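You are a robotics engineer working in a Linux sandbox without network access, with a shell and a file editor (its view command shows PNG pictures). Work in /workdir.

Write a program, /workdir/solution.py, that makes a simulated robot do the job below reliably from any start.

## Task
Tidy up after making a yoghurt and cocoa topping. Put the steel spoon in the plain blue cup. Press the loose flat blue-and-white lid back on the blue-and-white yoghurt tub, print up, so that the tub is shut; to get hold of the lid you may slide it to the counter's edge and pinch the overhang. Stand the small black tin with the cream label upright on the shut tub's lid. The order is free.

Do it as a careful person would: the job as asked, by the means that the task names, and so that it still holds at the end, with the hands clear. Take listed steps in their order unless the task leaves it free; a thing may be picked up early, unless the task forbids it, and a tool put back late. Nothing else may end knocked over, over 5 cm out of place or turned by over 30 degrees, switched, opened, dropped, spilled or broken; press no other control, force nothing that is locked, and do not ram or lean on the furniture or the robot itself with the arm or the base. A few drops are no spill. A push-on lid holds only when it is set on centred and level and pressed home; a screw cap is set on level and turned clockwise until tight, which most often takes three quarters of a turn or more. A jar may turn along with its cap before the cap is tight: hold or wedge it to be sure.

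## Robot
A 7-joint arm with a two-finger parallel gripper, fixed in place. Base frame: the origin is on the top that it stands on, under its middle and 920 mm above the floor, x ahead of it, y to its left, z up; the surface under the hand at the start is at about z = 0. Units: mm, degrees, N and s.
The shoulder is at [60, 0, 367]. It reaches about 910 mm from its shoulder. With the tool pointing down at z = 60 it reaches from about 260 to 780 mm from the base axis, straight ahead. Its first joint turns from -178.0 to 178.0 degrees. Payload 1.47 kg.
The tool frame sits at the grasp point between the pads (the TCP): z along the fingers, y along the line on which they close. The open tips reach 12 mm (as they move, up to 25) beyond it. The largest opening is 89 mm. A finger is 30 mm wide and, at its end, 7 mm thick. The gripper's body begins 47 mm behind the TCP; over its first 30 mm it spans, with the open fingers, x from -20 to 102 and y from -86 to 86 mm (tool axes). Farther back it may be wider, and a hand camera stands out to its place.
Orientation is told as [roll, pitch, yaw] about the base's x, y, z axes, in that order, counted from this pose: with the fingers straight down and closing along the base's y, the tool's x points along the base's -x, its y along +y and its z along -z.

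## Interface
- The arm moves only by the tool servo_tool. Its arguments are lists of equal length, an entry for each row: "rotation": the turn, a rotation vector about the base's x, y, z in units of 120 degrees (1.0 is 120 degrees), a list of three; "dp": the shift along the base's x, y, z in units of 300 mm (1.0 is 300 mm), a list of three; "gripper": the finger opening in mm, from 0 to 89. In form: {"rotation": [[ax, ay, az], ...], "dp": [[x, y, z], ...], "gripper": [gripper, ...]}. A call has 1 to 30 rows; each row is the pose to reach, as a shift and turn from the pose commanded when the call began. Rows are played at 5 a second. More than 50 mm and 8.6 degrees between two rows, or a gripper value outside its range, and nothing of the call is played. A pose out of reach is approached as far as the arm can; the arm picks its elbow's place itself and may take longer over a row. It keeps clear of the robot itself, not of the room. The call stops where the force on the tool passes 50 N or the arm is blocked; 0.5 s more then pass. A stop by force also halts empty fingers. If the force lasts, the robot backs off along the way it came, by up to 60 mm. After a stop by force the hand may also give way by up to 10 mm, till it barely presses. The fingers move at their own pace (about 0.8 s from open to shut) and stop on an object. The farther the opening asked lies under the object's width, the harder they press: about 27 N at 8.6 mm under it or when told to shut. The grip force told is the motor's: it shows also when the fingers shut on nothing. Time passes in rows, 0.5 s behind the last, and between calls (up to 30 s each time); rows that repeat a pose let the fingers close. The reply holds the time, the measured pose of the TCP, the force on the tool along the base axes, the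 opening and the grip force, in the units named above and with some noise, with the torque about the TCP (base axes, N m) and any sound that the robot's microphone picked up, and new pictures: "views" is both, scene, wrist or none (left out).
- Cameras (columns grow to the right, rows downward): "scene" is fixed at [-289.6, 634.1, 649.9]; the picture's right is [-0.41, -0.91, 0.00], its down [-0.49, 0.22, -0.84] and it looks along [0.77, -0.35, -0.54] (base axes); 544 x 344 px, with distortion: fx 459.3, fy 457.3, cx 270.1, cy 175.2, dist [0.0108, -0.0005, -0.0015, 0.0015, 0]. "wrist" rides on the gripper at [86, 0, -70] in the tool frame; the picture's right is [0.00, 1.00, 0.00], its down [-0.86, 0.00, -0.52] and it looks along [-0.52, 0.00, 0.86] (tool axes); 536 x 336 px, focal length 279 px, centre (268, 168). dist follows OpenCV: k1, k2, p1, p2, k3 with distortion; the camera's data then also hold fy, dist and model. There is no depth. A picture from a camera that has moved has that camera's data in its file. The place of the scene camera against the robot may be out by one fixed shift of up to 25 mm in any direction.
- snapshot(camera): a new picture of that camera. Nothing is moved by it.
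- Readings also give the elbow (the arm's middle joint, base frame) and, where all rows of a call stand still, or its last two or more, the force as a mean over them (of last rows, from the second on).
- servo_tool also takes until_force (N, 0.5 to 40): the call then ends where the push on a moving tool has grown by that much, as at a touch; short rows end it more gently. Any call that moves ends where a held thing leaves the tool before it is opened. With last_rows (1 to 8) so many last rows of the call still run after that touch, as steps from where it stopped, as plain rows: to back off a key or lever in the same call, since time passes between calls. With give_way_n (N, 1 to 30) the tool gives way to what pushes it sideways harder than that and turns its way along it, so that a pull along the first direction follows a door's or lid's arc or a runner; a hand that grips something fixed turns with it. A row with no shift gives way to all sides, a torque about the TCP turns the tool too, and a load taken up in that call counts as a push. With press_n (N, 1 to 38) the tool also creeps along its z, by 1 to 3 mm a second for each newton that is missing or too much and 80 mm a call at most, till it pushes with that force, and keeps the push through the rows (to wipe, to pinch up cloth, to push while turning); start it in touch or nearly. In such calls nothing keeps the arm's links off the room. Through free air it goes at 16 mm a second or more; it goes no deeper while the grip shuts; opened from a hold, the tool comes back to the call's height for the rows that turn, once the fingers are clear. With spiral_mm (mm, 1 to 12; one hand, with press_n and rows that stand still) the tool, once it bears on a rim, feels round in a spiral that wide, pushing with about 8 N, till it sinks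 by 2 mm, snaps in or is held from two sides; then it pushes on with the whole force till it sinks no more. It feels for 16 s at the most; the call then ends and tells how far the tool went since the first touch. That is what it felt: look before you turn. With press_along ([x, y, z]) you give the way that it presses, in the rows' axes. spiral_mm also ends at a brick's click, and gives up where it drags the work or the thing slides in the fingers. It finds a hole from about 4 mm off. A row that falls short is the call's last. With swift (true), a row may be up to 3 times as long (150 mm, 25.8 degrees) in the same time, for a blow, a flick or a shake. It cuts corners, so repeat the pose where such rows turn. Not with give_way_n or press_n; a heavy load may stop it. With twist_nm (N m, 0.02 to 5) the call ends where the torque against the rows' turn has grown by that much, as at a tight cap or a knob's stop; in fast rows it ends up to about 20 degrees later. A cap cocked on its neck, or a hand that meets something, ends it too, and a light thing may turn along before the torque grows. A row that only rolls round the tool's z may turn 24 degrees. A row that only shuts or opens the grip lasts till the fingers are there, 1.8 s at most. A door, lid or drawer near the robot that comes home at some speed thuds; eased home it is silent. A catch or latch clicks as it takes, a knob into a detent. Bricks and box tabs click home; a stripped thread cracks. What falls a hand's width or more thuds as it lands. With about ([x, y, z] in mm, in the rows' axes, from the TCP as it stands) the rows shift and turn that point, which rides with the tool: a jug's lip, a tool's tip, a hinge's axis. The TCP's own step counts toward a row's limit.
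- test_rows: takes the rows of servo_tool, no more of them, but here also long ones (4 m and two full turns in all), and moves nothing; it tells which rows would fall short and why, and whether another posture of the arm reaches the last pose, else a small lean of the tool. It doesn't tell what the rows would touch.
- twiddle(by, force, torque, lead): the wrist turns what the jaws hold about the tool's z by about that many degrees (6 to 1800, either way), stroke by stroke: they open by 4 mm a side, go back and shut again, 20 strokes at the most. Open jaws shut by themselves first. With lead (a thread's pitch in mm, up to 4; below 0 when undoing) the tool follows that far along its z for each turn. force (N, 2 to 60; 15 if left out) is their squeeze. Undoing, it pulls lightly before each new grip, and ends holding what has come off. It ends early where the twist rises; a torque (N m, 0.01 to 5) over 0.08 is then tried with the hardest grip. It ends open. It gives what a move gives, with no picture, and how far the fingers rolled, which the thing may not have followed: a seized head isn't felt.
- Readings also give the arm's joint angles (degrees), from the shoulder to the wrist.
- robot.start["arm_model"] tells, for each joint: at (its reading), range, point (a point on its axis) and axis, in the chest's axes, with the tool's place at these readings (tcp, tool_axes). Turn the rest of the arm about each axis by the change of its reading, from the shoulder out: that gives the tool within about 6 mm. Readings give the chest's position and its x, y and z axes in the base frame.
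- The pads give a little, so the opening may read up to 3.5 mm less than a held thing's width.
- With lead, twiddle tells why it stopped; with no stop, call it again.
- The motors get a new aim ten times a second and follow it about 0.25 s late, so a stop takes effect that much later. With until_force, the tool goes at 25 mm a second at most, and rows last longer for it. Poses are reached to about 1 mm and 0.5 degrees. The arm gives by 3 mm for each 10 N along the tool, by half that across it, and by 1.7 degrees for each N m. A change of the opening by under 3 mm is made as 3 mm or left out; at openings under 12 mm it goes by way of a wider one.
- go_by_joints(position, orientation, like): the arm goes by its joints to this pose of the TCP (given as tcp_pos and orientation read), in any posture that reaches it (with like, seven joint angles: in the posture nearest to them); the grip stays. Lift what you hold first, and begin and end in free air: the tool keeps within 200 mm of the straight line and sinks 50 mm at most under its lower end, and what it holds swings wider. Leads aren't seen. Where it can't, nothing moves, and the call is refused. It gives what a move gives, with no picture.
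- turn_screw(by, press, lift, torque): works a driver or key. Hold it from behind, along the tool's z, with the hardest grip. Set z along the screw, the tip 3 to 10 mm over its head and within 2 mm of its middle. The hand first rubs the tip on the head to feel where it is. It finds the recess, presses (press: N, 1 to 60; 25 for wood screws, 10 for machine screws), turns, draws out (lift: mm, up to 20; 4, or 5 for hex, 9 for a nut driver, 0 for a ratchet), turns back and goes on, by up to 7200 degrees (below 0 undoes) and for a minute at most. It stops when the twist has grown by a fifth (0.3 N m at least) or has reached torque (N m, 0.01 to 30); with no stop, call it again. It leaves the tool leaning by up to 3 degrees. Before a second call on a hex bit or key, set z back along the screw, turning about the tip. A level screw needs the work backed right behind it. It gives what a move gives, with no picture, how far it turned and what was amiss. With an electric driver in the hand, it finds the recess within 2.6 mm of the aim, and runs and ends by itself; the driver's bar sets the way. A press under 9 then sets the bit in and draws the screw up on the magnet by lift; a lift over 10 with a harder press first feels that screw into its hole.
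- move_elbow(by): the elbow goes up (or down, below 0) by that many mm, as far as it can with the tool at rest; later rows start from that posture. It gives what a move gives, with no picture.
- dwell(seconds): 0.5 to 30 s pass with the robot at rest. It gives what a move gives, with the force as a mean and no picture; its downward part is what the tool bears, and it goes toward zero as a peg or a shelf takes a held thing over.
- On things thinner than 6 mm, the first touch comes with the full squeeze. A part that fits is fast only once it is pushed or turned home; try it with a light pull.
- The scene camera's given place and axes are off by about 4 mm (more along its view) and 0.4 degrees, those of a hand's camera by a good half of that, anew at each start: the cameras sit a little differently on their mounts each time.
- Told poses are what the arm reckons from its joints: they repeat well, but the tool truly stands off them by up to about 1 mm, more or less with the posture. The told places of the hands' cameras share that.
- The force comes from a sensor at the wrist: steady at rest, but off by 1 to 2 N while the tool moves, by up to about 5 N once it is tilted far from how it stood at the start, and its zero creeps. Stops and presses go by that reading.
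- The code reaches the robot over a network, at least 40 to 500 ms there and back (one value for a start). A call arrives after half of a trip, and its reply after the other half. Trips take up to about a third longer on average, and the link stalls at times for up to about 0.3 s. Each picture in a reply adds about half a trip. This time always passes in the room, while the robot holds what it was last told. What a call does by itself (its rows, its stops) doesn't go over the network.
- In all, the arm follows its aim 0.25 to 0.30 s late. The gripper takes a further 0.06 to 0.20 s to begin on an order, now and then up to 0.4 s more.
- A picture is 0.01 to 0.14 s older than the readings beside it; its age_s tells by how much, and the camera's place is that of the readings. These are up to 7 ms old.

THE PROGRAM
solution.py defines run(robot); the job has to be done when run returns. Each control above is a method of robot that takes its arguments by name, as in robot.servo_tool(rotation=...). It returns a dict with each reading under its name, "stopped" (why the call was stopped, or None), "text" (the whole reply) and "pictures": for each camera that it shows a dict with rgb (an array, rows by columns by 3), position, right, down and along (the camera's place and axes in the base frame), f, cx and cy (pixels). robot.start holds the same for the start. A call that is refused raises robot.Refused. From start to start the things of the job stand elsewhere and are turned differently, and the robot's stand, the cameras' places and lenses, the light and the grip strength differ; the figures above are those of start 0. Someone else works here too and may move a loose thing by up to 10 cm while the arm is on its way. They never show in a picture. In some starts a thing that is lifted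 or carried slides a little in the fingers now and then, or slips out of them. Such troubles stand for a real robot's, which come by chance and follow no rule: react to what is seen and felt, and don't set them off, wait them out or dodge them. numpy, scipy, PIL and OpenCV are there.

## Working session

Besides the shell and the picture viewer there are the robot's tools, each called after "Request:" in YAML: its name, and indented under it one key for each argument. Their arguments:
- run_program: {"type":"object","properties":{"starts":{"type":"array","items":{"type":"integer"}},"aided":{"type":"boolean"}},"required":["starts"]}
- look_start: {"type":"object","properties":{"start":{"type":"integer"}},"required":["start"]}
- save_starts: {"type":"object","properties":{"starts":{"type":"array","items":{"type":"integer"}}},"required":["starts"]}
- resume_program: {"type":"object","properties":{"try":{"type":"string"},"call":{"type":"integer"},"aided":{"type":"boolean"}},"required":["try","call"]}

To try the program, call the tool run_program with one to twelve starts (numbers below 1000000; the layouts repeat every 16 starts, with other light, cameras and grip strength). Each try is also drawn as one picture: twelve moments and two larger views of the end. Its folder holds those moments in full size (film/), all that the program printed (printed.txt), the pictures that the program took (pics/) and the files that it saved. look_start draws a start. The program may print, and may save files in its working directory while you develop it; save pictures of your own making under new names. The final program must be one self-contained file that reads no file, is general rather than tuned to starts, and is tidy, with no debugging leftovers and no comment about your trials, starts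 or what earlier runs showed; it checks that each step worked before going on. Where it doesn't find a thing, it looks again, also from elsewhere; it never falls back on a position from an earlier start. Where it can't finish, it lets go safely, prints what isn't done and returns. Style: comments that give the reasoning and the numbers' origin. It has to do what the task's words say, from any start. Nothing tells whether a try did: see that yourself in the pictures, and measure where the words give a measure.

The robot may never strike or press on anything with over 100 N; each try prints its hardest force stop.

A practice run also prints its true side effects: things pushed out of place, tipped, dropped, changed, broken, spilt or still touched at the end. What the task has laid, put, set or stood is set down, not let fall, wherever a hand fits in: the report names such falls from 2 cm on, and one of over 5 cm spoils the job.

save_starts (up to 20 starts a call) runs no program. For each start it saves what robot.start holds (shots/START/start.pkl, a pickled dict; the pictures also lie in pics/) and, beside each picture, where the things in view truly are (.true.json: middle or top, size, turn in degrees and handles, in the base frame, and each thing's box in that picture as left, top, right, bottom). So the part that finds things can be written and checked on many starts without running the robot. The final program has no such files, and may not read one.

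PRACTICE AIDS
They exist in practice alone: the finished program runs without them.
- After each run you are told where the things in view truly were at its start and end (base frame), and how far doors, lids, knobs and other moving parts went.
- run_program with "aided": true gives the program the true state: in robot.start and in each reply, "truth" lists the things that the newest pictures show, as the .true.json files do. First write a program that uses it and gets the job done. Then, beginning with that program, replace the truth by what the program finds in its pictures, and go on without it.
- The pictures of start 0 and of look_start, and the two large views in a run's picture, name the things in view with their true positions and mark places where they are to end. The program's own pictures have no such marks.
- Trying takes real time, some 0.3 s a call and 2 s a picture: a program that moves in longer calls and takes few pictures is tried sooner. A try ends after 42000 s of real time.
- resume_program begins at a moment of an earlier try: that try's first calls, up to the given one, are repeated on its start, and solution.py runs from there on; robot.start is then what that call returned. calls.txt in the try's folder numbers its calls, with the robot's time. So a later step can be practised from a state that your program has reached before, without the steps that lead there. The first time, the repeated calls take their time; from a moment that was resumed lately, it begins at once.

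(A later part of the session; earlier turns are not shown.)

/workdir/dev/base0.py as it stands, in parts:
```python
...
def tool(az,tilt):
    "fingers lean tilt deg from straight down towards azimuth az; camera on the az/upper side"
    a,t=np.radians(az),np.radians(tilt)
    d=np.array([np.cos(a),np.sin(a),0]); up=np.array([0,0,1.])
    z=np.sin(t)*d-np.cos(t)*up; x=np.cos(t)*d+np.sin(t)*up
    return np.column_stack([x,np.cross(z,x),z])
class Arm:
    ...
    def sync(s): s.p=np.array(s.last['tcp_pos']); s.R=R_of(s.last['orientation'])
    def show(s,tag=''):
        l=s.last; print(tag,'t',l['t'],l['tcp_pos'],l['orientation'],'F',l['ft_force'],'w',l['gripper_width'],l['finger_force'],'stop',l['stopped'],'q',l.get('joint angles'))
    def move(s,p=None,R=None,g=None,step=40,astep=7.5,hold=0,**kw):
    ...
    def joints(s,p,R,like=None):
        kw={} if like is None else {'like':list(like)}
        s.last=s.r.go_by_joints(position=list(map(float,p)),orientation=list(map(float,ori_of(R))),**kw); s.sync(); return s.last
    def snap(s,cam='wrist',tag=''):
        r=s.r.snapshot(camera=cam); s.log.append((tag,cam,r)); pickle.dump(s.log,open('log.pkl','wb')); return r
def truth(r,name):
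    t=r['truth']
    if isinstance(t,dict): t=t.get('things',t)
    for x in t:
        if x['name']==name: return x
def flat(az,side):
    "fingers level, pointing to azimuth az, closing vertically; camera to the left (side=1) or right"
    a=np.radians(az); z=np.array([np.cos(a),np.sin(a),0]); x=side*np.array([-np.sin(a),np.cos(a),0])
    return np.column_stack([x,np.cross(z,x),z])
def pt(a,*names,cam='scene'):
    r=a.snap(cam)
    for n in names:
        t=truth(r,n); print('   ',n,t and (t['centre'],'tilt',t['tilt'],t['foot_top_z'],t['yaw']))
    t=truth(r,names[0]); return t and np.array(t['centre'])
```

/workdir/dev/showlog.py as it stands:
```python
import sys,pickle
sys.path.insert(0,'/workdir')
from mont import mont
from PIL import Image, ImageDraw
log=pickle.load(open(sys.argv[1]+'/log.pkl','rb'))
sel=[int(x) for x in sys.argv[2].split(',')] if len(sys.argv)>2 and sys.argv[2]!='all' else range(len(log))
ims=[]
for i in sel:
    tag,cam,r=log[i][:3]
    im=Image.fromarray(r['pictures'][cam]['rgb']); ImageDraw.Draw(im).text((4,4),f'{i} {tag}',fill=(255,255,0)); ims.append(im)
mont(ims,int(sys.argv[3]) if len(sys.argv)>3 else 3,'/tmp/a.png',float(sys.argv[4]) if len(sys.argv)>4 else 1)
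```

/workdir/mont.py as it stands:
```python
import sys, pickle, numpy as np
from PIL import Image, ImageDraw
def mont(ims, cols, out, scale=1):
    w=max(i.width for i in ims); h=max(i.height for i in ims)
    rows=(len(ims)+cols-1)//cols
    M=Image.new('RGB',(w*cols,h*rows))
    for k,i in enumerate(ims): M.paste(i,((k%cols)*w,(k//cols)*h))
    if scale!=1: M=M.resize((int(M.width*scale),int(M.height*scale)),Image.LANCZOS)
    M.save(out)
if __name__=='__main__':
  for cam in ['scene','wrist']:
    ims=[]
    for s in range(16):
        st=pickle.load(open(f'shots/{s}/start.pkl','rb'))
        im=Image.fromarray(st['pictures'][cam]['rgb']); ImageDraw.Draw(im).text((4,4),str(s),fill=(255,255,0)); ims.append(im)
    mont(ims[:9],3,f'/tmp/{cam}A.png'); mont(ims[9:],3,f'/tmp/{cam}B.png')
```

Request:
run_program:
  starts: [0]
  aided: true

```text
start 0: the program ran to its end; ended at 35 s after 22 calls; force stops 0; side effects: yoghurt tub/cap is still touched; picture: runs/005_start0/film.png
truly, at the start (base frame, mm): cupping spoon middle [341.0, 403.0, 7.0], turned 175.0 degrees; bean cup middle [405.0, 171.0, 43.0], turned 25.0 degrees; dairy tub middle [487.0, 679.0, 55.0], turned -76.0 degrees; cocoa tin middle [606.0, 583.0, 43.0], turned 169.0 degrees; lid middle [330.0, 532.0, 5.0], turned -90.0 degrees; kettle lid middle [616.0, 96.0, 215.0], turned to -0.0 degrees (shut 0.0, open 82.0); kettle middle [625.0, 69.0, 114.0], turned -70.0 degrees; cocoa tin lid middle [606.0, 583.0, 100.0], turned 169.0 degrees; coffee box middle [750.0, 302.0, 85.0], turned -98.0 degrees; kettle base middle [614.0, 99.0, 12.0], turned -70.0 degrees
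truly, at the end (base frame, mm): cupping spoon middle [341.0, 403.0, 7.0], turned 175.0 degrees; bean cup middle [405.0, 171.0, 43.0], turned 25.0 degrees; dairy tub middle [487.0, 679.0, 55.0], turned -76.0 degrees; cocoa tin middle [606.0, 583.0, 43.0], turned 169.0 degrees; lid middle [487.0, 678.0, 139.0], turned -70.0 degrees; cocoa tin lid middle [606.0, 583.0, 100.0], turned 169.0 degrees; recipe block middle [750.0, 730.0, 95.0], turned -90.0 degrees
truly, parts that move: kettle lid turns from 0 (shut) to 82 (open) degrees: -0 at the start, -0 to -0 on the way, -0 at the end; bottle fridge door turns from 0 (shut) to 100 (open) degrees: 0 at the start, 0 to 0 on the way, 0 at the end
pushed t 12.9 [318.0, 532.5, 22.6] [0.1, -0.3, 179.9] F [0.1, -0.1, 0.2] w 70.0 0.1 stop None q [55.9, 51.7, 9.1, 94.6, -12.0, 34.9, 71.6]
    lid ([269.0, 532.0, 5.0], 'tilt', 0, [0.0, 10.0], -90.0)
    lid ([269.0, 532.0, 5.0], 'tilt', 0, [0.0, 10.0], -90.0)
 t 20.8 [170.2, 509.9, 150.1] [-89.9, 0.2, 100.0] F [-0.3, 0.7, 1.1] w 40.0 0.0 stop None q [104.3, 50.8, 2.2, 107.6, -85.3, 93.5, -111.5]
 t 22.4 [171.4, 515.0, 5.0] [-90.0, 0.1, 99.9] F [-0.5, 0.6, 1.5] w 40.0 0.1 stop None q [104.4, 76.6, 1.6, 86.8, -85.7, 92.9, -106.5]
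 t 24.4 [211.7, 522.3, 4.8] [-89.9, 0.2, 100.0] F [-0.4, 0.7, 1.2] w 40.0 0.0 stop None q [101.4, 76.2, -0.7, 87.6, -88.5, 89.5, -106.4]
pinched t 27.3 [211.6, 522.4, 5.1] [-90.0, 0.1, 100.0] F [-0.4, 0.7, 2.0] w 9.2 27.1 stop None q [101.5, 76.3, -0.8, 87.5, -88.5, 89.7, -106.3]
    lid ([269.0, 532.0, 5.0], 'tilt', 0, [0.0, 10.0], -90.0)
lift t 30.1 [211.6, 521.6, 154.8] [-89.8, 0.2, 100.0] F [-0.3, 0.4, 0.9] w 9.2 27.5 stop None q [101.5, 50.2, -0.7, 107.8, -88.8, 89.7, -112.3]
    lid ([269.0, 532.0, 154.0], 'tilt', 1, [148.0, 160.0], -90.0)
over t 34.0 [436.5, 649.8, 139.5] [-90.2, -0.3, 119.9] F [-0.4, 0.7, 1.4] w 9.2 26.6 stop None q [81.5, 63.7, -14.5, 84.4, -126.5, 59.2, -106.6]
    lid ([487.0, 678.0, 139.0], 'tilt', 1, [134.0, 145.0], -70.0)
```

```bash
cd /workdir; d=$(ls -d runs/* | tail -1); python3 dev/showlog.py $d 0,1,3,4,5,6,7,8,9; tail -5 $d/calls.txt
```

```text
18 30.3 s snapshot
19 30.7 s snapshot
20 34.0 s servo_tool
21 34.2 s snapshot
22 34.6 s snapshot
```

View /tmp/a.png

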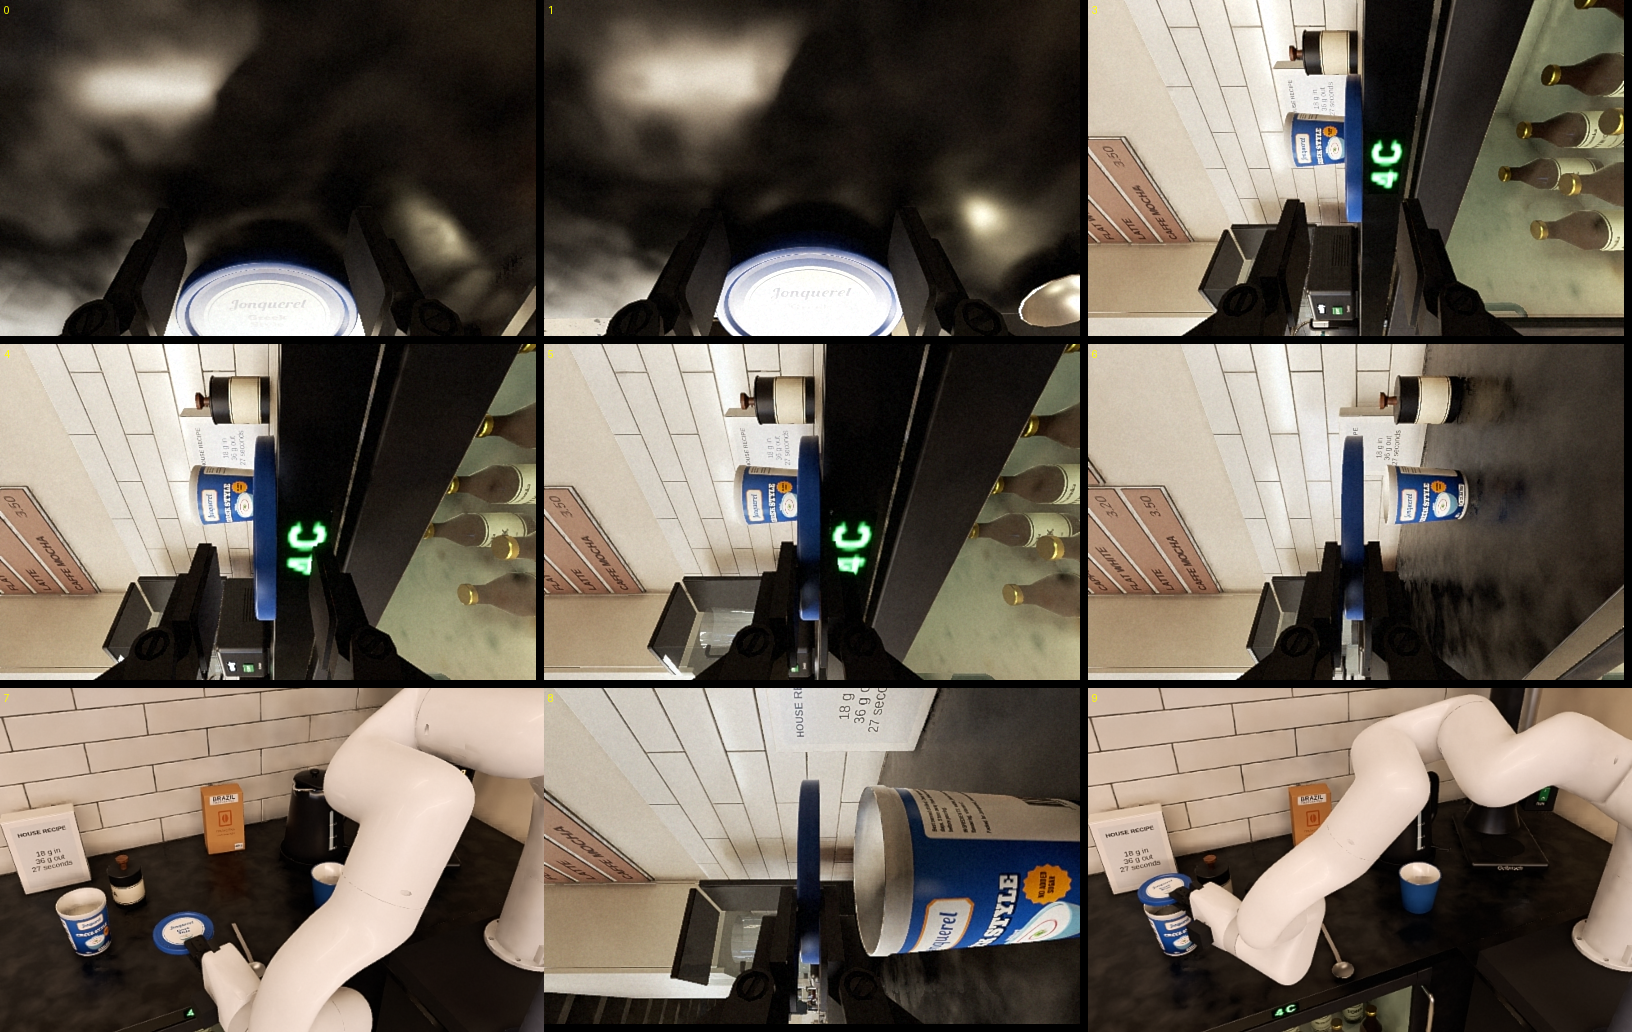

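```bash
cd /workdir; cat dev/base0.py dev/kin0.py > solution.py; cat >> solution.py <<'E'
def run(robot):
    a=Arm.__new__(Arm); a.r=robot; a.log=[]; a.last=robot.dwell(seconds=0.5); a.sync(); a.g=0
    R=flat(30,-1); d=R[:,2].copy(); T=np.array([487,679,0.])
    R=Rot.from_rotvec(np.cross([0,0,1],d)*np.radians(12)).as_matrix()@R
    C=T+d*4+[0,0,116]
    G=C-R[:,2]*58.5
    a.move(G+[0,0,20],R); a.move(G,step=4); a.show('set'); pt(a,'lid','dairy tub',cam='wrist')
    a.move(g=16,hold=3); a.show('open'); pt(a,'lid','dairy tub',cam='wrist')
    a.move(a.p-d*10,step=3); a.show(); pt(a,'lid','dairy tub',cam='wrist')
    a.move(a.p-d*25,step=3); a.show(); pt(a,'lid','dairy tub',cam='wrist')
    a.move(a.p+[0,0,60]); a.move(T+[0,0,180],tool(54,20),g=20); pt(a,'lid','dairy tub',cam='wrist')
    a.move(T+[0,0,150]); 
    a.move(T+[0,0,120],step=4,until_force=3); a.show('touch')
    for i in range(14):
        a.move(a.p-[0,0,1]); a.show(); print([l for l in a.last['text'].split('\n') if 'sound' in l or 'click' in l], a.last.keys() if i==0 else '')
        if a.last['ft_force'][2]>38: break
    a.move(a.p+[0,0,60]); pt(a,'lid','dairy tub',cam='wrist')
E
```

```text
(no output)
```

Request:
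resume_program:
  try: "005_start0"
  call: 22
  aided: true

```text
start 0: the program ran to its end; ended at 70 s after 31 calls; force stops 0; side effects: none; picture: runs/006_start0/film.png
truly, at the start (base frame, mm): cupping spoon middle [341.0, 403.0, 7.0], turned 175.0 degrees; bean cup middle [405.0, 171.0, 43.0], turned 25.0 degrees; dairy tub middle [487.0, 679.0, 55.0], turned -76.0 degrees; cocoa tin middle [606.0, 583.0, 43.0], turned 169.0 degrees; lid middle [330.0, 532.0, 5.0], turned -90.0 degrees; kettle lid middle [616.0, 96.0, 215.0], turned to -0.0 degrees (shut 0.0, open 82.0); kettle middle [625.0, 69.0, 114.0], turned -70.0 degrees; cocoa tin lid middle [606.0, 583.0, 100.0], turned 169.0 degrees; coffee box middle [750.0, 302.0, 85.0], turned -98.0 degrees; kettle base middle [614.0, 99.0, 12.0], turned -70.0 degrees
truly, at the end (base frame, mm): cupping spoon middle [341.0, 403.0, 7.0], turned 175.0 degrees; bean cup middle [405.0, 171.0, 43.0], turned 25.0 degrees; dairy tub middle [487.0, 679.0, 55.0], turned -76.0 degrees; cocoa tin middle [606.0, 583.0, 43.0], turned 169.0 degrees; lid middle [487.0, 679.0, 109.0], turned -82.0 degrees; cocoa tin lid middle [606.0, 583.0, 100.0], turned 169.0 degrees; recipe block middle [750.0, 730.0, 95.0], turned -90.0 degrees
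truly, parts that move: kettle lid turns from 0 (shut) to 82 (open) degrees: -0 at the start, -0 to -0 on the way, -0 at the end; bottle fridge door turns from 0 (shut) to 100 (open) degrees: 0 at the start, 0 to 0 on the way, 0 at the end
l got q [61.7, 75.3, -16.3, 31.3, -154.8, -29.2, -149.9]
 t 55.1 [457.8, 661.6, 147.5] [-34.7, 32.2, -173.4] F [-0.6, 0.3, 2.1] w 20.4 0.1 stop None q [61.6, 74.7, -15.7, 32.5, -154.9, -28.5, -150.4]
[] dict_keys(['stopped', 'text', 't', 'tcp_pos', 'orientation', 'ft_force', 'wrist_torque', 'gripper_width', 'finger_force', 'joint angles', 'elbow', "joints allow a turn about the tool's z of", 'chest position', 'chest axes', 'truth', 'pictures'])
 t 56.1 [458.2, 661.6, 147.1] [-34.7, 32.2, -173.4] F [-0.8, 0.0, 3.8] w 20.0 0.0 stop None q [61.6, 74.9, -15.8, 32.3, -154.9, -28.6, -150.3]
[] 
 t 57.1 [458.3, 661.6, 147.0] [-34.7, 32.2, -173.4] F [-0.3, -0.1, 3.8] w 20.0 0.0 stop None q [61.6, 74.9, -15.9, 32.2, -154.9, -28.6, -150.3]
[] 
 t 58.1 [458.7, 661.2, 146.1] [-34.6, 32.2, -173.4] F [-1.0, -1.3, 5.3] w 20.4 0.1 stop None q [61.6, 75.2, -16.0, 31.8, -154.8, -28.8, -150.2]
[] 
 t 59.1 [458.6, 661.3, 145.7] [-34.6, 32.3, -173.4] F [-0.4, -1.5, 5.7] w 20.4 0.1 stop None q [61.6, 75.2, -16.1, 32.0, -154.8, -28.6, -150.1]
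[] 
 t 60.1 [458.9, 661.4, 145.5] [-34.6, 32.3, -173.4] F [-0.5, -1.9, 6.3] w 20.4 0.1 stop None q [61.7, 75.2, -16.1, 32.0, -154.8, -28.5, -150.1]
[] 
 t 61.2 [459.1, 661.1, 144.3] [-34.7, 32.3, -173.4] F [-0.6, -2.2, 5.9] w 20.8 0.1 stop None q [61.6, 75.0, -15.8, 32.6, -154.9, -28.1, -150.4]
[] 
 t 62.2 [459.4, 661.1, 143.4] [-34.6, 32.3, -173.5] F [0.0, -1.8, 6.1] w 20.8 0.0 stop None q [61.5, 75.5, -16.0, 31.9, -154.7, -28.4, -150.3]
[] 
 t 63.2 [459.2, 661.0, 142.4] [-34.8, 32.4, -173.6] F [1.0, -0.6, 5.7] w 20.8 0.1 stop None q [61.6, 74.5, -15.4, 33.8, -155.0, -27.3, -150.7]
[] 
 t 64.2 [459.6, 661.0, 141.4] [-34.8, 32.4, -173.5] F [0.7, -0.7, 5.6] w 20.8 0.0 stop None q [61.5, 75.0, -15.5, 33.0, -154.9, -27.6, -150.7]
[] 
 t 65.2 [459.9, 660.8, 140.0] [-34.8, 32.4, -173.6] F [1.5, -0.5, 5.9] w 21.2 0.0 stop None q [61.5, 75.1, -15.5, 33.0, -154.8, -27.4, -150.7]
[] 
 t 66.2 [459.5, 660.8, 139.8] [-34.8, 32.4, -173.6] F [1.4, -0.7, 5.8] w 21.2 0.0 stop None q [61.5, 74.9, -15.3, 33.6, -154.9, -27.1, -150.8]
[] 
 t 67.3 [459.6, 661.2, 138.0] [-34.8, 32.4, -173.6] F [1.4, -0.7, 5.6] w 21.2 0.0 stop None q [61.5, 75.5, -15.7, 32.6, -154.7, -27.4, -150.6]
[] 
 t 68.3 [460.0, 660.8, 137.2] [-34.8, 32.4, -173.6] F [1.1, -0.5, 5.6] w 21.6 0.0 stop None q [61.4, 75.3, -15.3, 33.1, -154.8, -27.1, -150.9]
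[] 
    lid ([487.0, 679.0, 109.0], 'tilt', 0, [105.0, 114.0], -82.0)
    dairy tub ([487.0, 679.0, 55.0], 'tilt', 0, [0.0, 109.0], -76.0)
```

```bash
cd /workdir; d=$(ls -d runs/* | tail -1); python3 dev/showlog.py $d all; cut -c1-130 $d/printed.txt | head -32
```

```text
set t 38.9 [441.1, 653.2, 130.8] [-78.3, 0.0, 120.2] F [-0.5, 0.3, 3.8] w 9.2 26.8 stop None q [77.2, 60.0, -12.4, 82.9, -123.6, 4
    lid ([490.0, 682.0, 118.0], 'tilt', 13, [101.0, 135.0], -70.0)
    dairy tub ([487.0, 679.0, 55.0], 'tilt', 0, [0.0, 109.0], -76.0)
open t 41.3 [440.9, 653.3, 129.7] [-78.0, 0.2, 120.2] F [-0.6, 0.5, 4.2] w 16.4 0.1 stop None q [77.2, 60.1, -12.3, 82.9, -123.4, 
    lid ([490.0, 682.0, 118.0], 'tilt', 14, [99.0, 136.0], -70.0)
    dairy tub ([487.0, 679.0, 55.0], 'tilt', 0, [0.0, 109.0], -76.0)
 t 43.3 [432.3, 647.7, 129.3] [-78.0, 0.2, 120.2] F [0.4, 1.4, 3.7] w 16.4 0.0 stop None q [78.2, 58.8, -12.4, 85.4, -123.5, 46.0,
    lid ([482.0, 677.0, 120.0], 'tilt', 8, [107.0, 133.0], -70.0)
    dairy tub ([483.0, 676.0, 57.0], 'tilt', 5, [-2.0, 117.0], -76.0)
 t 46.2 [410.3, 635.4, 127.9] [-77.8, 0.3, 120.2] F [-0.6, 0.6, 1.3] w 16.4 0.0 stop None q [80.5, 56.1, -12.2, 91.0, -123.3, 48.4
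    lid ([491.0, 679.0, 110.0], 'tilt', 2, [104.0, 117.0], -72.0)
    dairy tub ([489.0, 679.0, 56.0], 'tilt', 2, [-1.0, 112.0], -76.0)
    lid ([487.0, 679.0, 109.0], 'tilt', 0, [105.0, 114.0], -72.0)
    dairy tub ([487.0, 679.0, 55.0], 'tilt', 0, [0.0, 109.0], -76.0)
touch t 53.9 [457.5, 661.9, 147.6] [-34.6, 32.1, -173.3] F [-0.6, -0.1, 1.6] w 20.4 0.0 stop stopped in row 4: the force on the to
 t 55.1 [457.8, 661.6, 147.5] [-34.7, 32.2, -173.4] F [-0.6, 0.3, 2.1] w 20.4 0.1 stop None q [61.6, 74.7, -15.7, 32.5, -154.9, -2
[] dict_keys(['stopped', 'text', 't', 'tcp_pos', 'orientation', 'ft_force', 'wrist_torque', 'gripper_width', 'finger_force', 'join
 t 56.1 [458.2, 661.6, 147.1] [-34.7, 32.2, -173.4] F [-0.8, 0.0, 3.8] w 20.0 0.0 stop None q [61.6, 74.9, -15.8, 32.3, -154.9, -2
[] 
 t 57.1 [458.3, 661.6, 147.0] [-34.7, 32.2, -173.4] F [-0.3, -0.1, 3.8] w 20.0 0.0 stop None q [61.6, 74.9, -15.9, 32.2, -154.9, -
[] 
 t 58.1 [458.7, 661.2, 146.1] [-34.6, 32.2, -173.4] F [-1.0, -1.3, 5.3] w 20.4 0.1 stop None q [61.6, 75.2, -16.0, 31.8, -154.8, -
[] 
 t 59.1 [458.6, 661.3, 145.7] [-34.6, 32.3, -173.4] F [-0.4, -1.5, 5.7] w 20.4 0.1 stop None q [61.6, 75.2, -16.1, 32.0, -154.8, -
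[] 
 t 60.1 [458.9, 661.4, 145.5] [-34.6, 32.3, -173.4] F [-0.5, -1.9, 6.3] w 20.4 0.1 stop None q [61.7, 75.2, -16.1, 32.0, -154.8, -
[] 
 t 61.2 [459.1, 661.1, 144.3] [-34.7, 32.3, -173.4] F [-0.6, -2.2, 5.9] w 20.8 0.1 stop None q [61.6, 75.0, -15.8, 32.6, -154.9, -
[] 
 t 62.2 [459.4, 661.1, 143.4] [-34.6, 32.3, -173.5] F [0.0, -1.8, 6.1] w 20.8 0.0 stop None q [61.5, 75.5, -16.0, 31.9, -154.7, -2
[] 
 t 63.2 [459.2, 661.0, 142.4] [-34.8, 32.4, -173.6] F [1.0, -0.6, 5.7] w 20.8 0.1 stop None q [61.6, 74.5, -15.4, 33.8, -155.0, -2
```

View /tmp/a.png

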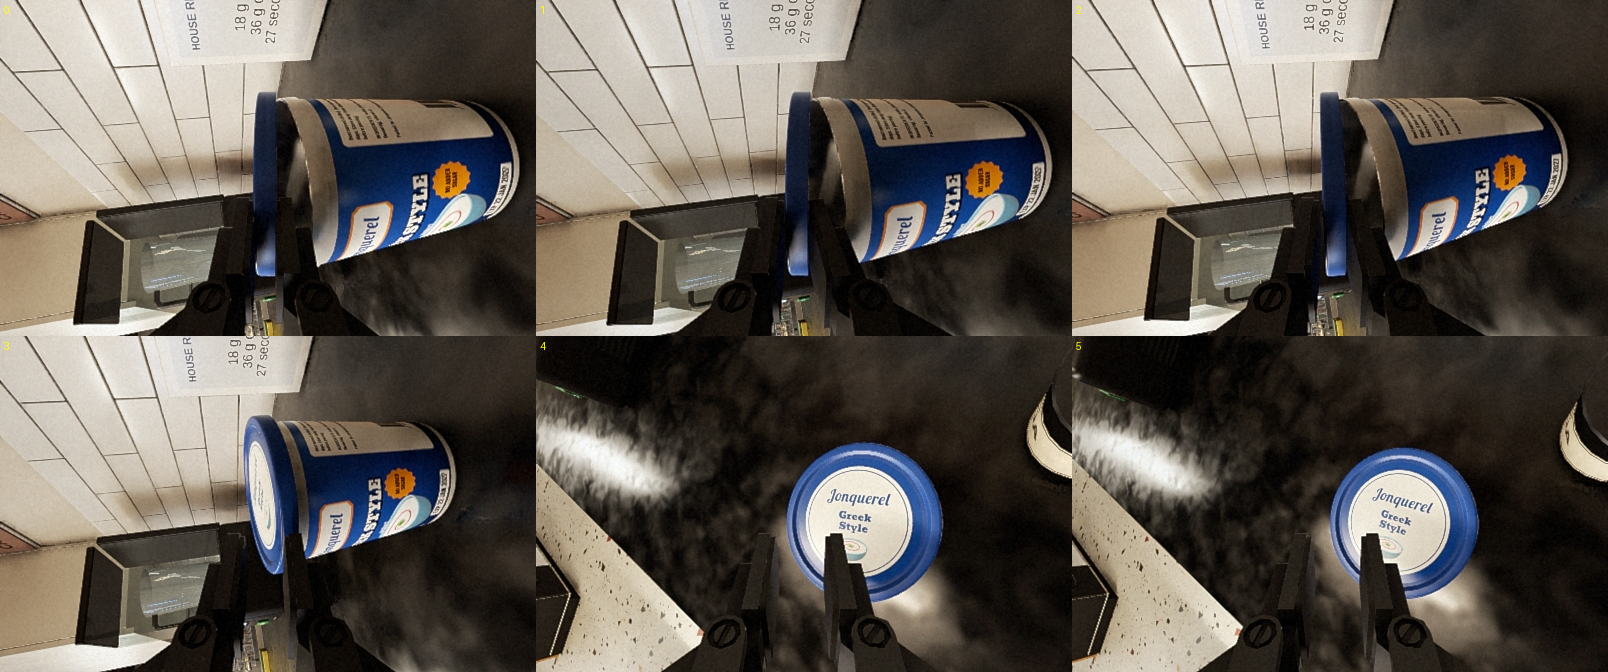

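```bash
cd /workdir; sed -n 20,40p runs/006_start0/calls.txt | tr '\n' ';'; python3 - <<'E'
s=open('dev/base0.py').read()
s=s.replace("""print(tag,'t',l['t'],l['tcp_pos'],l['orientation'],'F',l['ft_force'],'w',l['gripper_width'],l['finger_force'],'stop',l['stopped'],'q',l.get('joint angles'))""",
"""print(tag,l['tcp_pos'],'F',l['ft_force'],'w',l['gripper_width'],l['finger_force'],(l['stopped'] or '')[:40],{k:v for k,v in l.items() if k not in KNOWN} or '')""")
s+='''
KNOWN=['stopped', 'text', 't', 'tcp_pos', 'orientation', 'ft_force', 'wrist_torque', 'gripper_width', 'finger_force', 'joint angles', 'elbow', "joints allow a turn about the tool's z of", 'chest position', 'chest axes', 'truth', 'pictures']
def resumed(robot,g):
    a=Arm.__new__(Arm); a.r=robot; a.log=[]; a.last=robot.dwell(seconds=0.5); a.sync(); a.g=g; return a
'''
open('dev/base0.py','w').write(s)
E
cat dev/base0.py dev/kin0.py > solution.py; cat >> solution.py <<'E'
def run(robot):
    a=resumed(robot,16); T=np.array([487,679,0.])
    a.move(a.p+[0,0,100]); R=tool(57,20)
    a.joints(T+[0,0,220],R,like=[57,50,0,60,0,40,0]); a.move(g=20,hold=3); print(a.last['joint angles'])
    tip=R[:,2]*26.4-R[:,0]*15
    P=T-tip*[1,1,0]
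    a.move(P+[0,0,155]); 
    a.move(P+[0,0,120],step=4,until_force=3); a.show('touch')
    for i in range(16):
        a.move(a.p-[0,0,1]); a.show()
        if a.last['ft_force'][2]>38: break
    print(a.last['text'])
    a.move(a.p+[0,0,60]); pt(a,'lid','dairy tub',cam='wrist')
E
```

```text
20 34.0 s servo_tool;21 34.2 s snapshot;22 34.6 s snapshot;23 35.9 s dwell;24 37.1 s servo_tool;25 38.9 s servo_tool;26 39.2 s snapshot;27 41.3 s servo_tool;28 41.6 s snapshot;29 43.3 s servo_tool;30 43.5 s snapshot;31 46.2 s servo_tool;32 46.5 s snapshot;33 47.8 s servo_tool;34 50.8 s servo_tool;35 51.0 s snapshot;36 52.3 s servo_tool;37 53.9 s servo_tool;38 55.1 s servo_tool;39 56.1 s servo_tool;40 57.1 s servo_tool;
```

Request:
resume_program:
  try: "006_start0"
  call: 32
  aided: true

```text
start 0: the program ran to its end; ended at 75 s after 24 calls; force stops 0; side effects: none; picture: runs/007_start0/film.png
truly, at the start (base frame, mm): cupping spoon middle [341.0, 403.0, 7.0], turned 175.0 degrees; bean cup middle [405.0, 171.0, 43.0], turned 25.0 degrees; dairy tub middle [487.0, 679.0, 55.0], turned -76.0 degrees; cocoa tin middle [606.0, 583.0, 43.0], turned 169.0 degrees; lid middle [330.0, 532.0, 5.0], turned -90.0 degrees; kettle lid middle [616.0, 96.0, 215.0], turned to -0.0 degrees (shut 0.0, open 82.0); kettle middle [625.0, 69.0, 114.0], turned -70.0 degrees; cocoa tin lid middle [606.0, 583.0, 100.0], turned 169.0 degrees; coffee box middle [750.0, 302.0, 85.0], turned -98.0 degrees; kettle base middle [614.0, 99.0, 12.0], turned -70.0 degrees
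truly, at the end (base frame, mm): cupping spoon middle [341.0, 403.0, 7.0], turned 175.0 degrees; bean cup middle [405.0, 171.0, 43.0], turned 25.0 degrees; dairy tub middle [487.0, 679.0, 55.0], turned -76.0 degrees; cocoa tin middle [606.0, 583.0, 43.0], turned 169.0 degrees; lid middle [487.0, 679.0, 109.0], turned -72.0 degrees; cocoa tin lid middle [606.0, 583.0, 100.0], turned 169.0 degrees; recipe block middle [750.0, 730.0, 95.0], turned -90.0 degrees
truly, parts that move: kettle lid turns from 0 (shut) to 82 (open) degrees: -0 at the start, -0 to -0 on the way, -0 at the end
[60.4, 74.0, -11.7, 24.6, 12.1, 62.0, -1.6]
touch [488.9, 681.7, 155.5] F [-0.1, -0.1, 0.3] w 20.4 0.0  {'out of reach, approached as far as the arm can': 'row 1 (row 1: the arm is stretched; short by 4.0 mm and 0.0 degrees)'}
 [488.9, 681.6, 154.6] F [0.0, 0.1, 0.3] w 20.4 0.1  
 [488.8, 681.6, 153.3] F [-0.1, -0.1, 0.4] w 20.4 0.1  
 [489.1, 681.3, 152.4] F [-0.3, 0.2, 0.4] w 20.4 0.1  
 [488.9, 681.3, 150.8] F [-0.3, 0.1, 0.4] w 20.4 0.0  
 [488.9, 681.4, 150.1] F [-0.4, 0.1, 0.7] w 20.4 0.1  
 [488.8, 681.4, 149.1] F [-0.5, 0.0, 0.5] w 20.4 0.0  
 [489.0, 681.5, 148.2] F [-0.5, 0.0, 0.6] w 20.4 0.0  
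 [488.9, 681.4, 147.4] F [-0.2, 0.0, 0.5] w 20.4 0.1  
 [488.8, 681.2, 146.3] F [-0.4, 0.2, 0.5] w 20.4 0.0  
 [488.5, 681.4, 145.3] F [-0.3, 0.1, 0.4] w 20.4 0.0  
 [489.0, 681.7, 144.7] F [-0.2, 0.1, 0.5] w 20.4 0.0  
 [488.7, 681.8, 143.9] F [-0.4, 0.1, 1.4] w 20.4 0.0  
 [488.7, 681.8, 143.9] F [-0.3, 0.1, 2.3] w 20.4 0.1  
 [488.7, 681.9, 143.8] F [-0.3, 0.0, 3.6] w 20.4 0.0  
 [488.8, 682.2, 143.7] F [-0.7, -0.4, 4.7] w 20.4 0.0  
 [488.6, 682.2, 143.7] F [0.0, 0.2, 5.1] w 20.4 0.1  
t: 73.5
tcp_pos: [488.6, 682.2, 143.7]
orientation: [-0.2, 20.4, -123.1]
ft_force: [0.0, 0.2, 5.1]
wrist_torque: [-0.07, -0.02, -0.01]
gripper_width: 20.4
finger_force: 0.1
joint angles: [59.9, 82.3, -10.5, 21.6, 11.3, 56.0, -1.3]
elbow: [217.1, 252.0, 355.0]
joints allow a turn about the tool's z of: [180.0, -180.0]
chest position: [0.0, 0.1, 367.1]
chest axes: [[1.0, 0.0, 0.0001], [0.0, 1.0, 0.0001], [-0.0001, -0.0001, 1.0]]
    lid ([487.0, 679.0, 109.0], 'tilt', 0, [105.0, 114.0], -72.0)
    dairy tub ([487.0, 679.0, 55.0], 'tilt', 0, [0.0, 109.0], -76.0)
```

```bash
cd /workdir; cat dev/base0.py dev/kin0.py > solution.py; cat >> solution.py <<'E'
def run(robot):
    a=resumed(robot,16); T=np.array([487,679,0.])
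    a.move(a.p+[0,0,100]); R=tool(57,28)
    a.joints(T+[0,0,220],R,like=[57,50,0,60,0,40,0]); a.move(g=20,hold=3); print(a.last['joint angles'])
    tip=R[:,2]*26.4-R[:,0]*15
    P=T-tip*[1,1,0]
    a.move(P+[0,0,155]); 
    a.move(P+[0,0,120],step=4,until_force=3); a.show('touch')
    for f in (6,10,14,18,22,26,30,34,38):
        a.move(hold=6,press_n=f,press_along=[0,0,-1]); a.show(f); t=truth(a.last,'lid'); 
    print(a.last['text'])
    a.move(a.p+[0,0,60]); pt(a,'lid','dairy tub',cam='wrist')
E
```

```text
(no output)
```

Request:
resume_program:
  try: "006_start0"
  call: 32
  aided: true

```text
start 0: the program ran to its end; ended at 79 s after 17 calls; force stops 0; side effects: none; picture: runs/008_start0/film.png
truly, at the start (base frame, mm): cupping spoon middle [341.0, 403.0, 7.0], turned 175.0 degrees; bean cup middle [405.0, 171.0, 43.0], turned 25.0 degrees; dairy tub middle [487.0, 679.0, 55.0], turned -76.0 degrees; cocoa tin middle [606.0, 583.0, 43.0], turned 169.0 degrees; lid middle [330.0, 532.0, 5.0], turned -90.0 degrees; kettle lid middle [616.0, 96.0, 215.0], turned to -0.0 degrees (shut 0.0, open 82.0); kettle middle [625.0, 69.0, 114.0], turned -70.0 degrees; cocoa tin lid middle [606.0, 583.0, 100.0], turned 169.0 degrees; coffee box middle [750.0, 302.0, 85.0], turned -98.0 degrees; kettle base middle [614.0, 99.0, 12.0], turned -70.0 degrees
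truly, at the end (base frame, mm): cupping spoon middle [341.0, 403.0, 7.0], turned 175.0 degrees; bean cup middle [405.0, 171.0, 43.0], turned 25.0 degrees; dairy tub middle [487.0, 680.0, 55.0], turned -76.0 degrees; cocoa tin middle [606.0, 583.0, 43.0], turned 169.0 degrees; lid middle [487.0, 680.0, 108.0], turned -72.0 degrees; cocoa tin lid middle [606.0, 583.0, 100.0], turned 169.0 degrees; recipe block middle [750.0, 730.0, 95.0], turned -90.0 degrees
truly, parts that move: kettle lid turns from 0 (shut) to 82 (open) degrees: -0 at the start, -0 to -0 on the way, -0 at the end
[57.4, 58.1, 0.9, 57.0, -1.8, 37.1, 1.9]
touch [487.6, 680.5, 144.6] F [-0.3, -0.1, 1.6] w 20.4 0.0 stopped in row 5: the force on the tool  {'stopped in row 5': "the force on the tool changed by as much as was asked; the commanded pose now lies on the row's line, as far along as the tool got"}
6 [487.7, 680.8, 144.4] F [-1.2, -0.7, 5.9] w 20.4 0.1  {'mean force': [-0.89, -0.5, 4.73]}
10 [487.8, 681.4, 144.0] F [-2.9, -3.1, 10.2] w 20.4 0.1  {'mean force': [-2.48, -2.85, 9.2]}
14 [488.3, 681.7, 144.1] F [-3.4, -4.2, 13.8] w 20.4 0.4  {'mean force': [-3.11, -3.92, 12.84]}
18 [489.3, 682.9, 144.5] F [-3.9, -5.1, 18.5] w 20.8 0.9  {'mean force': [-3.68, -4.73, 17.15]}
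22 [489.2, 683.4, 142.4] F [-4.2, -5.2, 19.8] w 23.6 3.0  {'mean force': [-4.25, -5.29, 20.66], 'heard': 'snap'}
26 [490.8, 684.9, 143.5] F [-4.8, -6.1, 26.3] w 17.6 1.8  {'mean force': [-4.62, -5.8, 24.73]}
30 [490.9, 685.7, 143.8] F [-4.8, -6.9, 30.2] w 17.6 2.0  {'mean force': [-4.65, -6.74, 28.92]}
34 [491.4, 686.1, 144.6] F [-0.1, -0.1, 1.9] w 16.4 0.1 stopped in row 7: the arm was blocked; t {'mean force': [-4.89, -7.1, 32.83], 'stops so far': 1, 'stopped in row 7': 'the arm was blocked; the commanded pose is now the measured one'}
38 [491.3, 686.7, 143.5] F [-0.2, 0.2, 2.0] w 19.6 0.1 stopped in row 1: the held thing left th {'stops so far': 1, 'stopped in row 1': 'the held thing left the tool; the commanded pose is now the measured one'}
t: 77.2
tcp_pos: [491.3, 686.7, 143.5]
orientation: [-0.1, 30.0, -123.0]
ft_force: [-0.2, 0.2, 2.0]
wrist_torque: [-0.07, 0.01, 0.0]
gripper_width: 19.6
finger_force: 0.1
joint angles: [57.3, 66.8, 1.1, 55.1, -2.3, 28.1, 2.2]
elbow: [216.2, 245.0, 434.1]
joints allow a turn about the tool's z of: [190.0, -200.0]
chest position: [0.0, 0.1, 367.1]
chest axes: [[1.0, 0.0, 0.0], [0.0, 1.0, 0.0], [0.0, 0.0, 1.0]]
stops so far: 1
stopped in row 1: the held thing left the tool; the commanded pose is now the measured one
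    lid ([487.0, 680.0, 108.0], 'tilt', 0, [104.0, 113.0], -72.0)
    dairy tub ([487.0, 680.0, 55.0], 'tilt', 0, [0.0, 109.0], -76.0)
```

```bash
cd /workdir; cat dev/base0.py dev/kin0.py > solution.py; cat >> solution.py <<'E'
def run(robot):
    import glob,os
    n=len(glob.glob('/workdir/runs/*'))
    e,back=[(0,0),(2.5,-1),(-3,-1),(4,-1),(0,3),(0,-3)][(n-7)%6]
    print('n',n,'e',e,'back',back)
    a=resumed(robot,0)
    R=flat(30,-1); d=R[:,2].copy(); l=np.cross([0,0,1],d); T=np.array([487,679,0.])
    R=Rot.from_rotvec(l*np.radians(15)).as_matrix()@R
    C=T+d*6+l*e+[0,0,119.5]
    G=C-R[:,2]*58.5
    def rep(tag):
        r=a.snap(); L=truth(r,'lid'); U=truth(r,'dairy tub'); o=np.array(L['centre'])-T
        print(tag,'lid',round(o@d,1),round(o@l,1),o[2],L['tilt'],L['foot_top_z'],'tub',np.array(U['centre'])[:2]-T[:2],U['tilt'],'F',a.last['ft_force'])
    a.move(G+[0,0,20],R); a.move(G,step=4); rep('set')
    a.move(a.p-d*(6-back),step=2); rep('hook')
    a.move(a.p+[0,0,1.5],g=15,hold=3); rep('open')
    a.move(a.p-d*10+[0,0,1],step=2); rep('10')
    a.move(a.p-d*20,step=2); a.last=robot.dwell(seconds=1);rep('out')
E
```

```text
(no output)
```

Request:
resume_program:
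  try: "005_start0"
  call: 22
  aided: true

```text
start 0: the program ran to its end; ended at 51 s after 13 calls; force stops 0; side effects: none; picture: runs/009_start0/film.png
truly, at the start (base frame, mm): cupping spoon middle [341.0, 403.0, 7.0], turned 175.0 degrees; bean cup middle [405.0, 171.0, 43.0], turned 25.0 degrees; dairy tub middle [487.0, 679.0, 55.0], turned -76.0 degrees; cocoa tin middle [606.0, 583.0, 43.0], turned 169.0 degrees; lid middle [330.0, 532.0, 5.0], turned -90.0 degrees; kettle lid middle [616.0, 96.0, 215.0], turned to -0.0 degrees (shut 0.0, open 82.0); kettle middle [625.0, 69.0, 114.0], turned -70.0 degrees; cocoa tin lid middle [606.0, 583.0, 100.0], turned 169.0 degrees; coffee box middle [750.0, 302.0, 85.0], turned -98.0 degrees; kettle base middle [614.0, 99.0, 12.0], turned -70.0 degrees
truly, at the end (base frame, mm): cupping spoon middle [341.0, 403.0, 7.0], turned 175.0 degrees; bean cup middle [405.0, 171.0, 43.0], turned 25.0 degrees; dairy tub middle [485.0, 678.0, 55.0], turned -78.0 degrees; cocoa tin middle [606.0, 583.0, 43.0], turned 169.0 degrees; lid middle [487.0, 682.0, 112.0], turned -71.0 degrees; cocoa tin lid middle [606.0, 583.0, 100.0], turned 169.0 degrees; recipe block middle [750.0, 730.0, 95.0], turned -90.0 degrees
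truly, parts that move: kettle lid turns from 0 (shut) to 82 (open) degrees: -0 at the start, -0 to -0 on the way, -0 at the end
n 8 e 2.5 back -1
set lid 6.0 2.3 119.0 16 [99.0, 139.0] tub [0. 0.] 0 F [-0.4, 0.5, 1.3]
hook lid 0.1 2.2 120.0 16 [100.0, 140.0] tub [-3. -1.] 0 F [2.2, 0.7, 2.6]
open lid 1.9 1.2 118.0 14 [99.0, 136.0] tub [-2. -1.] 0 F [-0.6, 0.0, 1.3]
10 lid 1.5 2.6 112.0 6 [100.0, 124.0] tub [-2. -1.] 0 F [-0.3, 0.5, 1.2]
out lid 1.5 2.6 112.0 6 [100.0, 124.0] tub [-2. -1.] 0 F [-0.2, 0.5, 1.4]
```

Request:
resume_program:
  try: "005_start0"
  call: 22
  aided: true

```text
start 0: the program ran to its end; ended at 51 s after 13 calls; force stops 0; side effects: none; picture: runs/010_start0/film.png
truly, at the start (base frame, mm): cupping spoon middle [341.0, 403.0, 7.0], turned 175.0 degrees; bean cup middle [405.0, 171.0, 43.0], turned 25.0 degrees; dairy tub middle [487.0, 679.0, 55.0], turned -76.0 degrees; cocoa tin middle [606.0, 583.0, 43.0], turned 169.0 degrees; lid middle [330.0, 532.0, 5.0], turned -90.0 degrees; kettle lid middle [616.0, 96.0, 215.0], turned to -0.0 degrees (shut 0.0, open 82.0); kettle middle [625.0, 69.0, 114.0], turned -70.0 degrees; cocoa tin lid middle [606.0, 583.0, 100.0], turned 169.0 degrees; coffee box middle [750.0, 302.0, 85.0], turned -98.0 degrees; kettle base middle [614.0, 99.0, 12.0], turned -70.0 degrees
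truly, at the end (base frame, mm): cupping spoon middle [341.0, 403.0, 7.0], turned 175.0 degrees; bean cup middle [405.0, 171.0, 43.0], turned 25.0 degrees; dairy tub middle [484.0, 677.0, 55.0], turned -74.0 degrees; cocoa tin middle [606.0, 583.0, 43.0], turned 169.0 degrees; lid middle [488.0, 679.0, 112.0], turned -70.0 degrees; cocoa tin lid middle [606.0, 583.0, 100.0], turned 169.0 degrees; recipe block middle [750.0, 730.0, 95.0], turned -90.0 degrees
truly, parts that move: kettle lid turns from 0 (shut) to 82 (open) degrees: -0 at the start, -0 to -0 on the way, -0 at the end
n 9 e -3 back -1
set lid 5.2 -3.0 119.0 16 [99.0, 139.0] tub [0. 0.] 0 F [-0.5, 0.3, 1.3]
hook lid -1.0 -1.7 120.0 15 [100.0, 139.0] tub [-2. -2.] 0 F [0.7, 2.7, 2.7]
open lid 0.4 -1.4 118.0 14 [100.0, 136.0] tub [-3. -2.] 0 F [-0.3, 0.4, 1.4]
10 lid 0.4 -1.4 117.0 13 [100.0, 135.0] tub [-3. -2.] 0 F [-0.4, 0.8, 1.3]
out lid 0.9 -0.5 112.0 7 [101.0, 123.0] tub [-3. -2.] 0 F [-0.3, 0.4, 1.2]
```

```bash
cd /workdir; cat dev/base0.py dev/kin0.py > solution.py; cat >> solution.py <<'E'
def run(robot):
    import glob,os
    n=len(glob.glob('/workdir/runs/*'))
    e=[0,2.5,-4,1.5][(n-10)%4]
    print('n',n,'e',e)
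    a=resumed(robot,0)
    R=flat(30,-1); d=R[:,2].copy(); l=np.cross([0,0,1],d); T=np.array([487,679,0.])
    C=T-d*15+l*e+[0,0,116]
    G=C-R[:,2]*58.5
    def rep(tag):
        r=a.snap(); L=truth(r,'lid'); U=truth(r,'dairy tub'); o=np.array(L['centre'])-T
        print(tag,'lid',round(o@d,1),round(o@l,1),o[2],L['tilt'],L['foot_top_z'],'tub',np.array(U['centre'])[:2]-T[:2],U['tilt'],'F',a.last['ft_force'])
    a.move(G+[0,0,20],R); a.move(G,step=4); rep('set')
    a.move(g=30,hold=3); rep('open')
    a.move(a.p-d*25,step=4); rep('out')
    G=T+l*e-d*(49+25.3)+[0,0,107]
    a.move(G-d*25,g=0,hold=4)
    for k in (10,6,3,1,0,-1,-2):
        a.move(G-d*k,step=2); rep(k)
    a.move(a.p-d*20,step=4); rep('end')
E
```

```text
(no output)
```

Request:
resume_program:
  try: "005_start0"
  call: 22
  aided: true

```text
start 0: the program ran to its end; ended at 60 s after 25 calls; force stops 0; side effects: none; picture: runs/011_start0/film.png
truly, at the start (base frame, mm): cupping spoon middle [341.0, 403.0, 7.0], turned 175.0 degrees; bean cup middle [405.0, 171.0, 43.0], turned 25.0 degrees; dairy tub middle [487.0, 679.0, 55.0], turned -76.0 degrees; cocoa tin middle [606.0, 583.0, 43.0], turned 169.0 degrees; lid middle [330.0, 532.0, 5.0], turned -90.0 degrees; kettle lid middle [616.0, 96.0, 215.0], turned to -0.0 degrees (shut 0.0, open 82.0); kettle middle [625.0, 69.0, 114.0], turned -70.0 degrees; cocoa tin lid middle [606.0, 583.0, 100.0], turned 169.0 degrees; coffee box middle [750.0, 302.0, 85.0], turned -98.0 degrees; kettle base middle [614.0, 99.0, 12.0], turned -70.0 degrees
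truly, at the end (base frame, mm): cupping spoon middle [341.0, 403.0, 7.0], turned 175.0 degrees; bean cup middle [405.0, 171.0, 43.0], turned 25.0 degrees; dairy tub middle [488.0, 680.0, 55.0], turned -76.0 degrees; cocoa tin middle [606.0, 583.0, 43.0], turned 169.0 degrees; lid middle [486.0, 678.0, 112.0], turned -68.0 degrees; cocoa tin lid middle [606.0, 583.0, 100.0], turned 169.0 degrees; recipe block middle [750.0, 730.0, 95.0], turned -90.0 degrees
truly, parts that move: kettle lid turns from 0 (shut) to 82 (open) degrees: -0 at the start, -0 to -0 on the way, -0 at the end
n 10 e 0
set lid -15.3 -0.4 115.0 1 [109.0, 121.0] tub [0. 0.] 0 F [-0.2, 0.6, 1.4]
open lid -16.1 0.1 112.0 8 [99.0, 125.0] tub [0. 0.] 0 F [-0.3, 0.4, 1.5]
out lid -16.6 -0.8 112.0 9 [99.0, 125.0] tub [0. 0.] 0 F [-0.2, 0.6, 1.3]
10 lid -12.2 -1.1 114.0 11 [99.0, 129.0] tub [0. 0.] 0 F [-0.6, 0.4, 1.6]
6 lid -8.6 -0.8 117.0 15 [98.0, 137.0] tub [0. 0.] 0 F [-0.9, 0.4, 1.8]
3 lid -6.3 -1.0 119.0 16 [98.0, 139.0] tub [0. 0.] 0 F [-1.2, 0.5, 1.9]
1 lid -7.7 -1.3 129.0 29 [96.0, 161.0] tub [0. 0.] 0 F [-1.3, 0.5, 2.0]
0 lid -6.3 -1.0 128.0 28 [97.0, 159.0] tub [0. 0.] 0 F [-2.4, -0.8, 2.4]
-1 lid -3.2 -1.6 125.0 23 [98.0, 151.0] tub [1. 0.] 0 F [-2.8, -0.5, 2.9]
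-2 lid -2.7 -0.7 124.0 22 [98.0, 150.0] tub [1. 1.] 0 F [-2.8, -0.5, 3.7]
end lid -1.4 -0.4 112.0 4 [103.0, 122.0] tub [1. 1.] 0 F [-0.2, 0.4, 1.6]
```

Request:
resume_program:
  try: "005_start0"
  call: 22
  aided: true

```text
start 0: the program ran to its end; ended at 60 s after 25 calls; force stops 0; side effects: none; picture: runs/012_start0/film.png
truly, at the start (base frame, mm): cupping spoon middle [341.0, 403.0, 7.0], turned 175.0 degrees; bean cup middle [405.0, 171.0, 43.0], turned 25.0 degrees; dairy tub middle [487.0, 679.0, 55.0], turned -76.0 degrees; cocoa tin middle [606.0, 583.0, 43.0], turned 169.0 degrees; lid middle [330.0, 532.0, 5.0], turned -90.0 degrees; kettle lid middle [616.0, 96.0, 215.0], turned to -0.0 degrees (shut 0.0, open 82.0); kettle middle [625.0, 69.0, 114.0], turned -70.0 degrees; cocoa tin lid middle [606.0, 583.0, 100.0], turned 169.0 degrees; coffee box middle [750.0, 302.0, 85.0], turned -98.0 degrees; kettle base middle [614.0, 99.0, 12.0], turned -70.0 degrees
truly, at the end (base frame, mm): cupping spoon middle [341.0, 403.0, 7.0], turned 175.0 degrees; bean cup middle [405.0, 171.0, 43.0], turned 25.0 degrees; dairy tub middle [491.0, 681.0, 55.0], turned -75.0 degrees; cocoa tin middle [606.0, 583.0, 43.0], turned 169.0 degrees; lid middle [467.0, 639.0, 48.0], turned -35.0 degrees; cocoa tin lid middle [606.0, 583.0, 100.0], turned 169.0 degrees; recipe block middle [750.0, 730.0, 95.0], turned -90.0 degrees
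truly, parts that move: kettle lid turns from 0 (shut) to 82 (open) degrees: -0 at the start, -0 to -0 on the way, -0 at the end
n 11 e 2.5
set lid -15.1 1.8 115.0 1 [109.0, 121.0] tub [0. 0.] 0 F [-0.2, 0.6, 1.3]
open lid -16.0 2.3 112.0 8 [101.0, 124.0] tub [0. 0.] 0 F [-0.3, 0.4, 1.5]
out lid -16.4 3.7 112.0 9 [99.0, 125.0] tub [0. 0.] 0 F [-0.2, 0.6, 1.5]
10 lid -11.9 3.4 113.0 10 [100.0, 127.0] tub [0. 0.] 0 F [-0.5, 0.6, 1.4]
6 lid -8.8 2.8 117.0 15 [99.0, 136.0] tub [0. 0.] 0 F [-0.9, 0.4, 1.8]
3 lid -11.5 2.0 132.0 37 [94.0, 170.0] tub [0. 0.] 0 F [-0.8, 0.6, 1.8]
1 lid -13.8 2.2 135.0 43 [93.0, 178.0] tub [0. 0.] 0 F [-2.2, -0.3, 2.1]
0 lid -17.4 1.9 139.0 52 [91.0, 187.0] tub [2. 1.] 0 F [-2.1, -0.3, 1.5]
-1 lid -17.4 1.9 139.0 52 [91.0, 187.0] tub [2. 1.] 0 F [-2.0, -0.8, 1.7]
-2 lid -17.4 1.9 140.0 56 [90.0, 189.0] tub [4. 2.] 0 F [-2.1, -0.6, 1.7]
end lid -37.3 -24.6 48.0 91 [-20.0, 116.0] tub [4. 2.] 0 F [-0.3, 0.7, 1.3]
```

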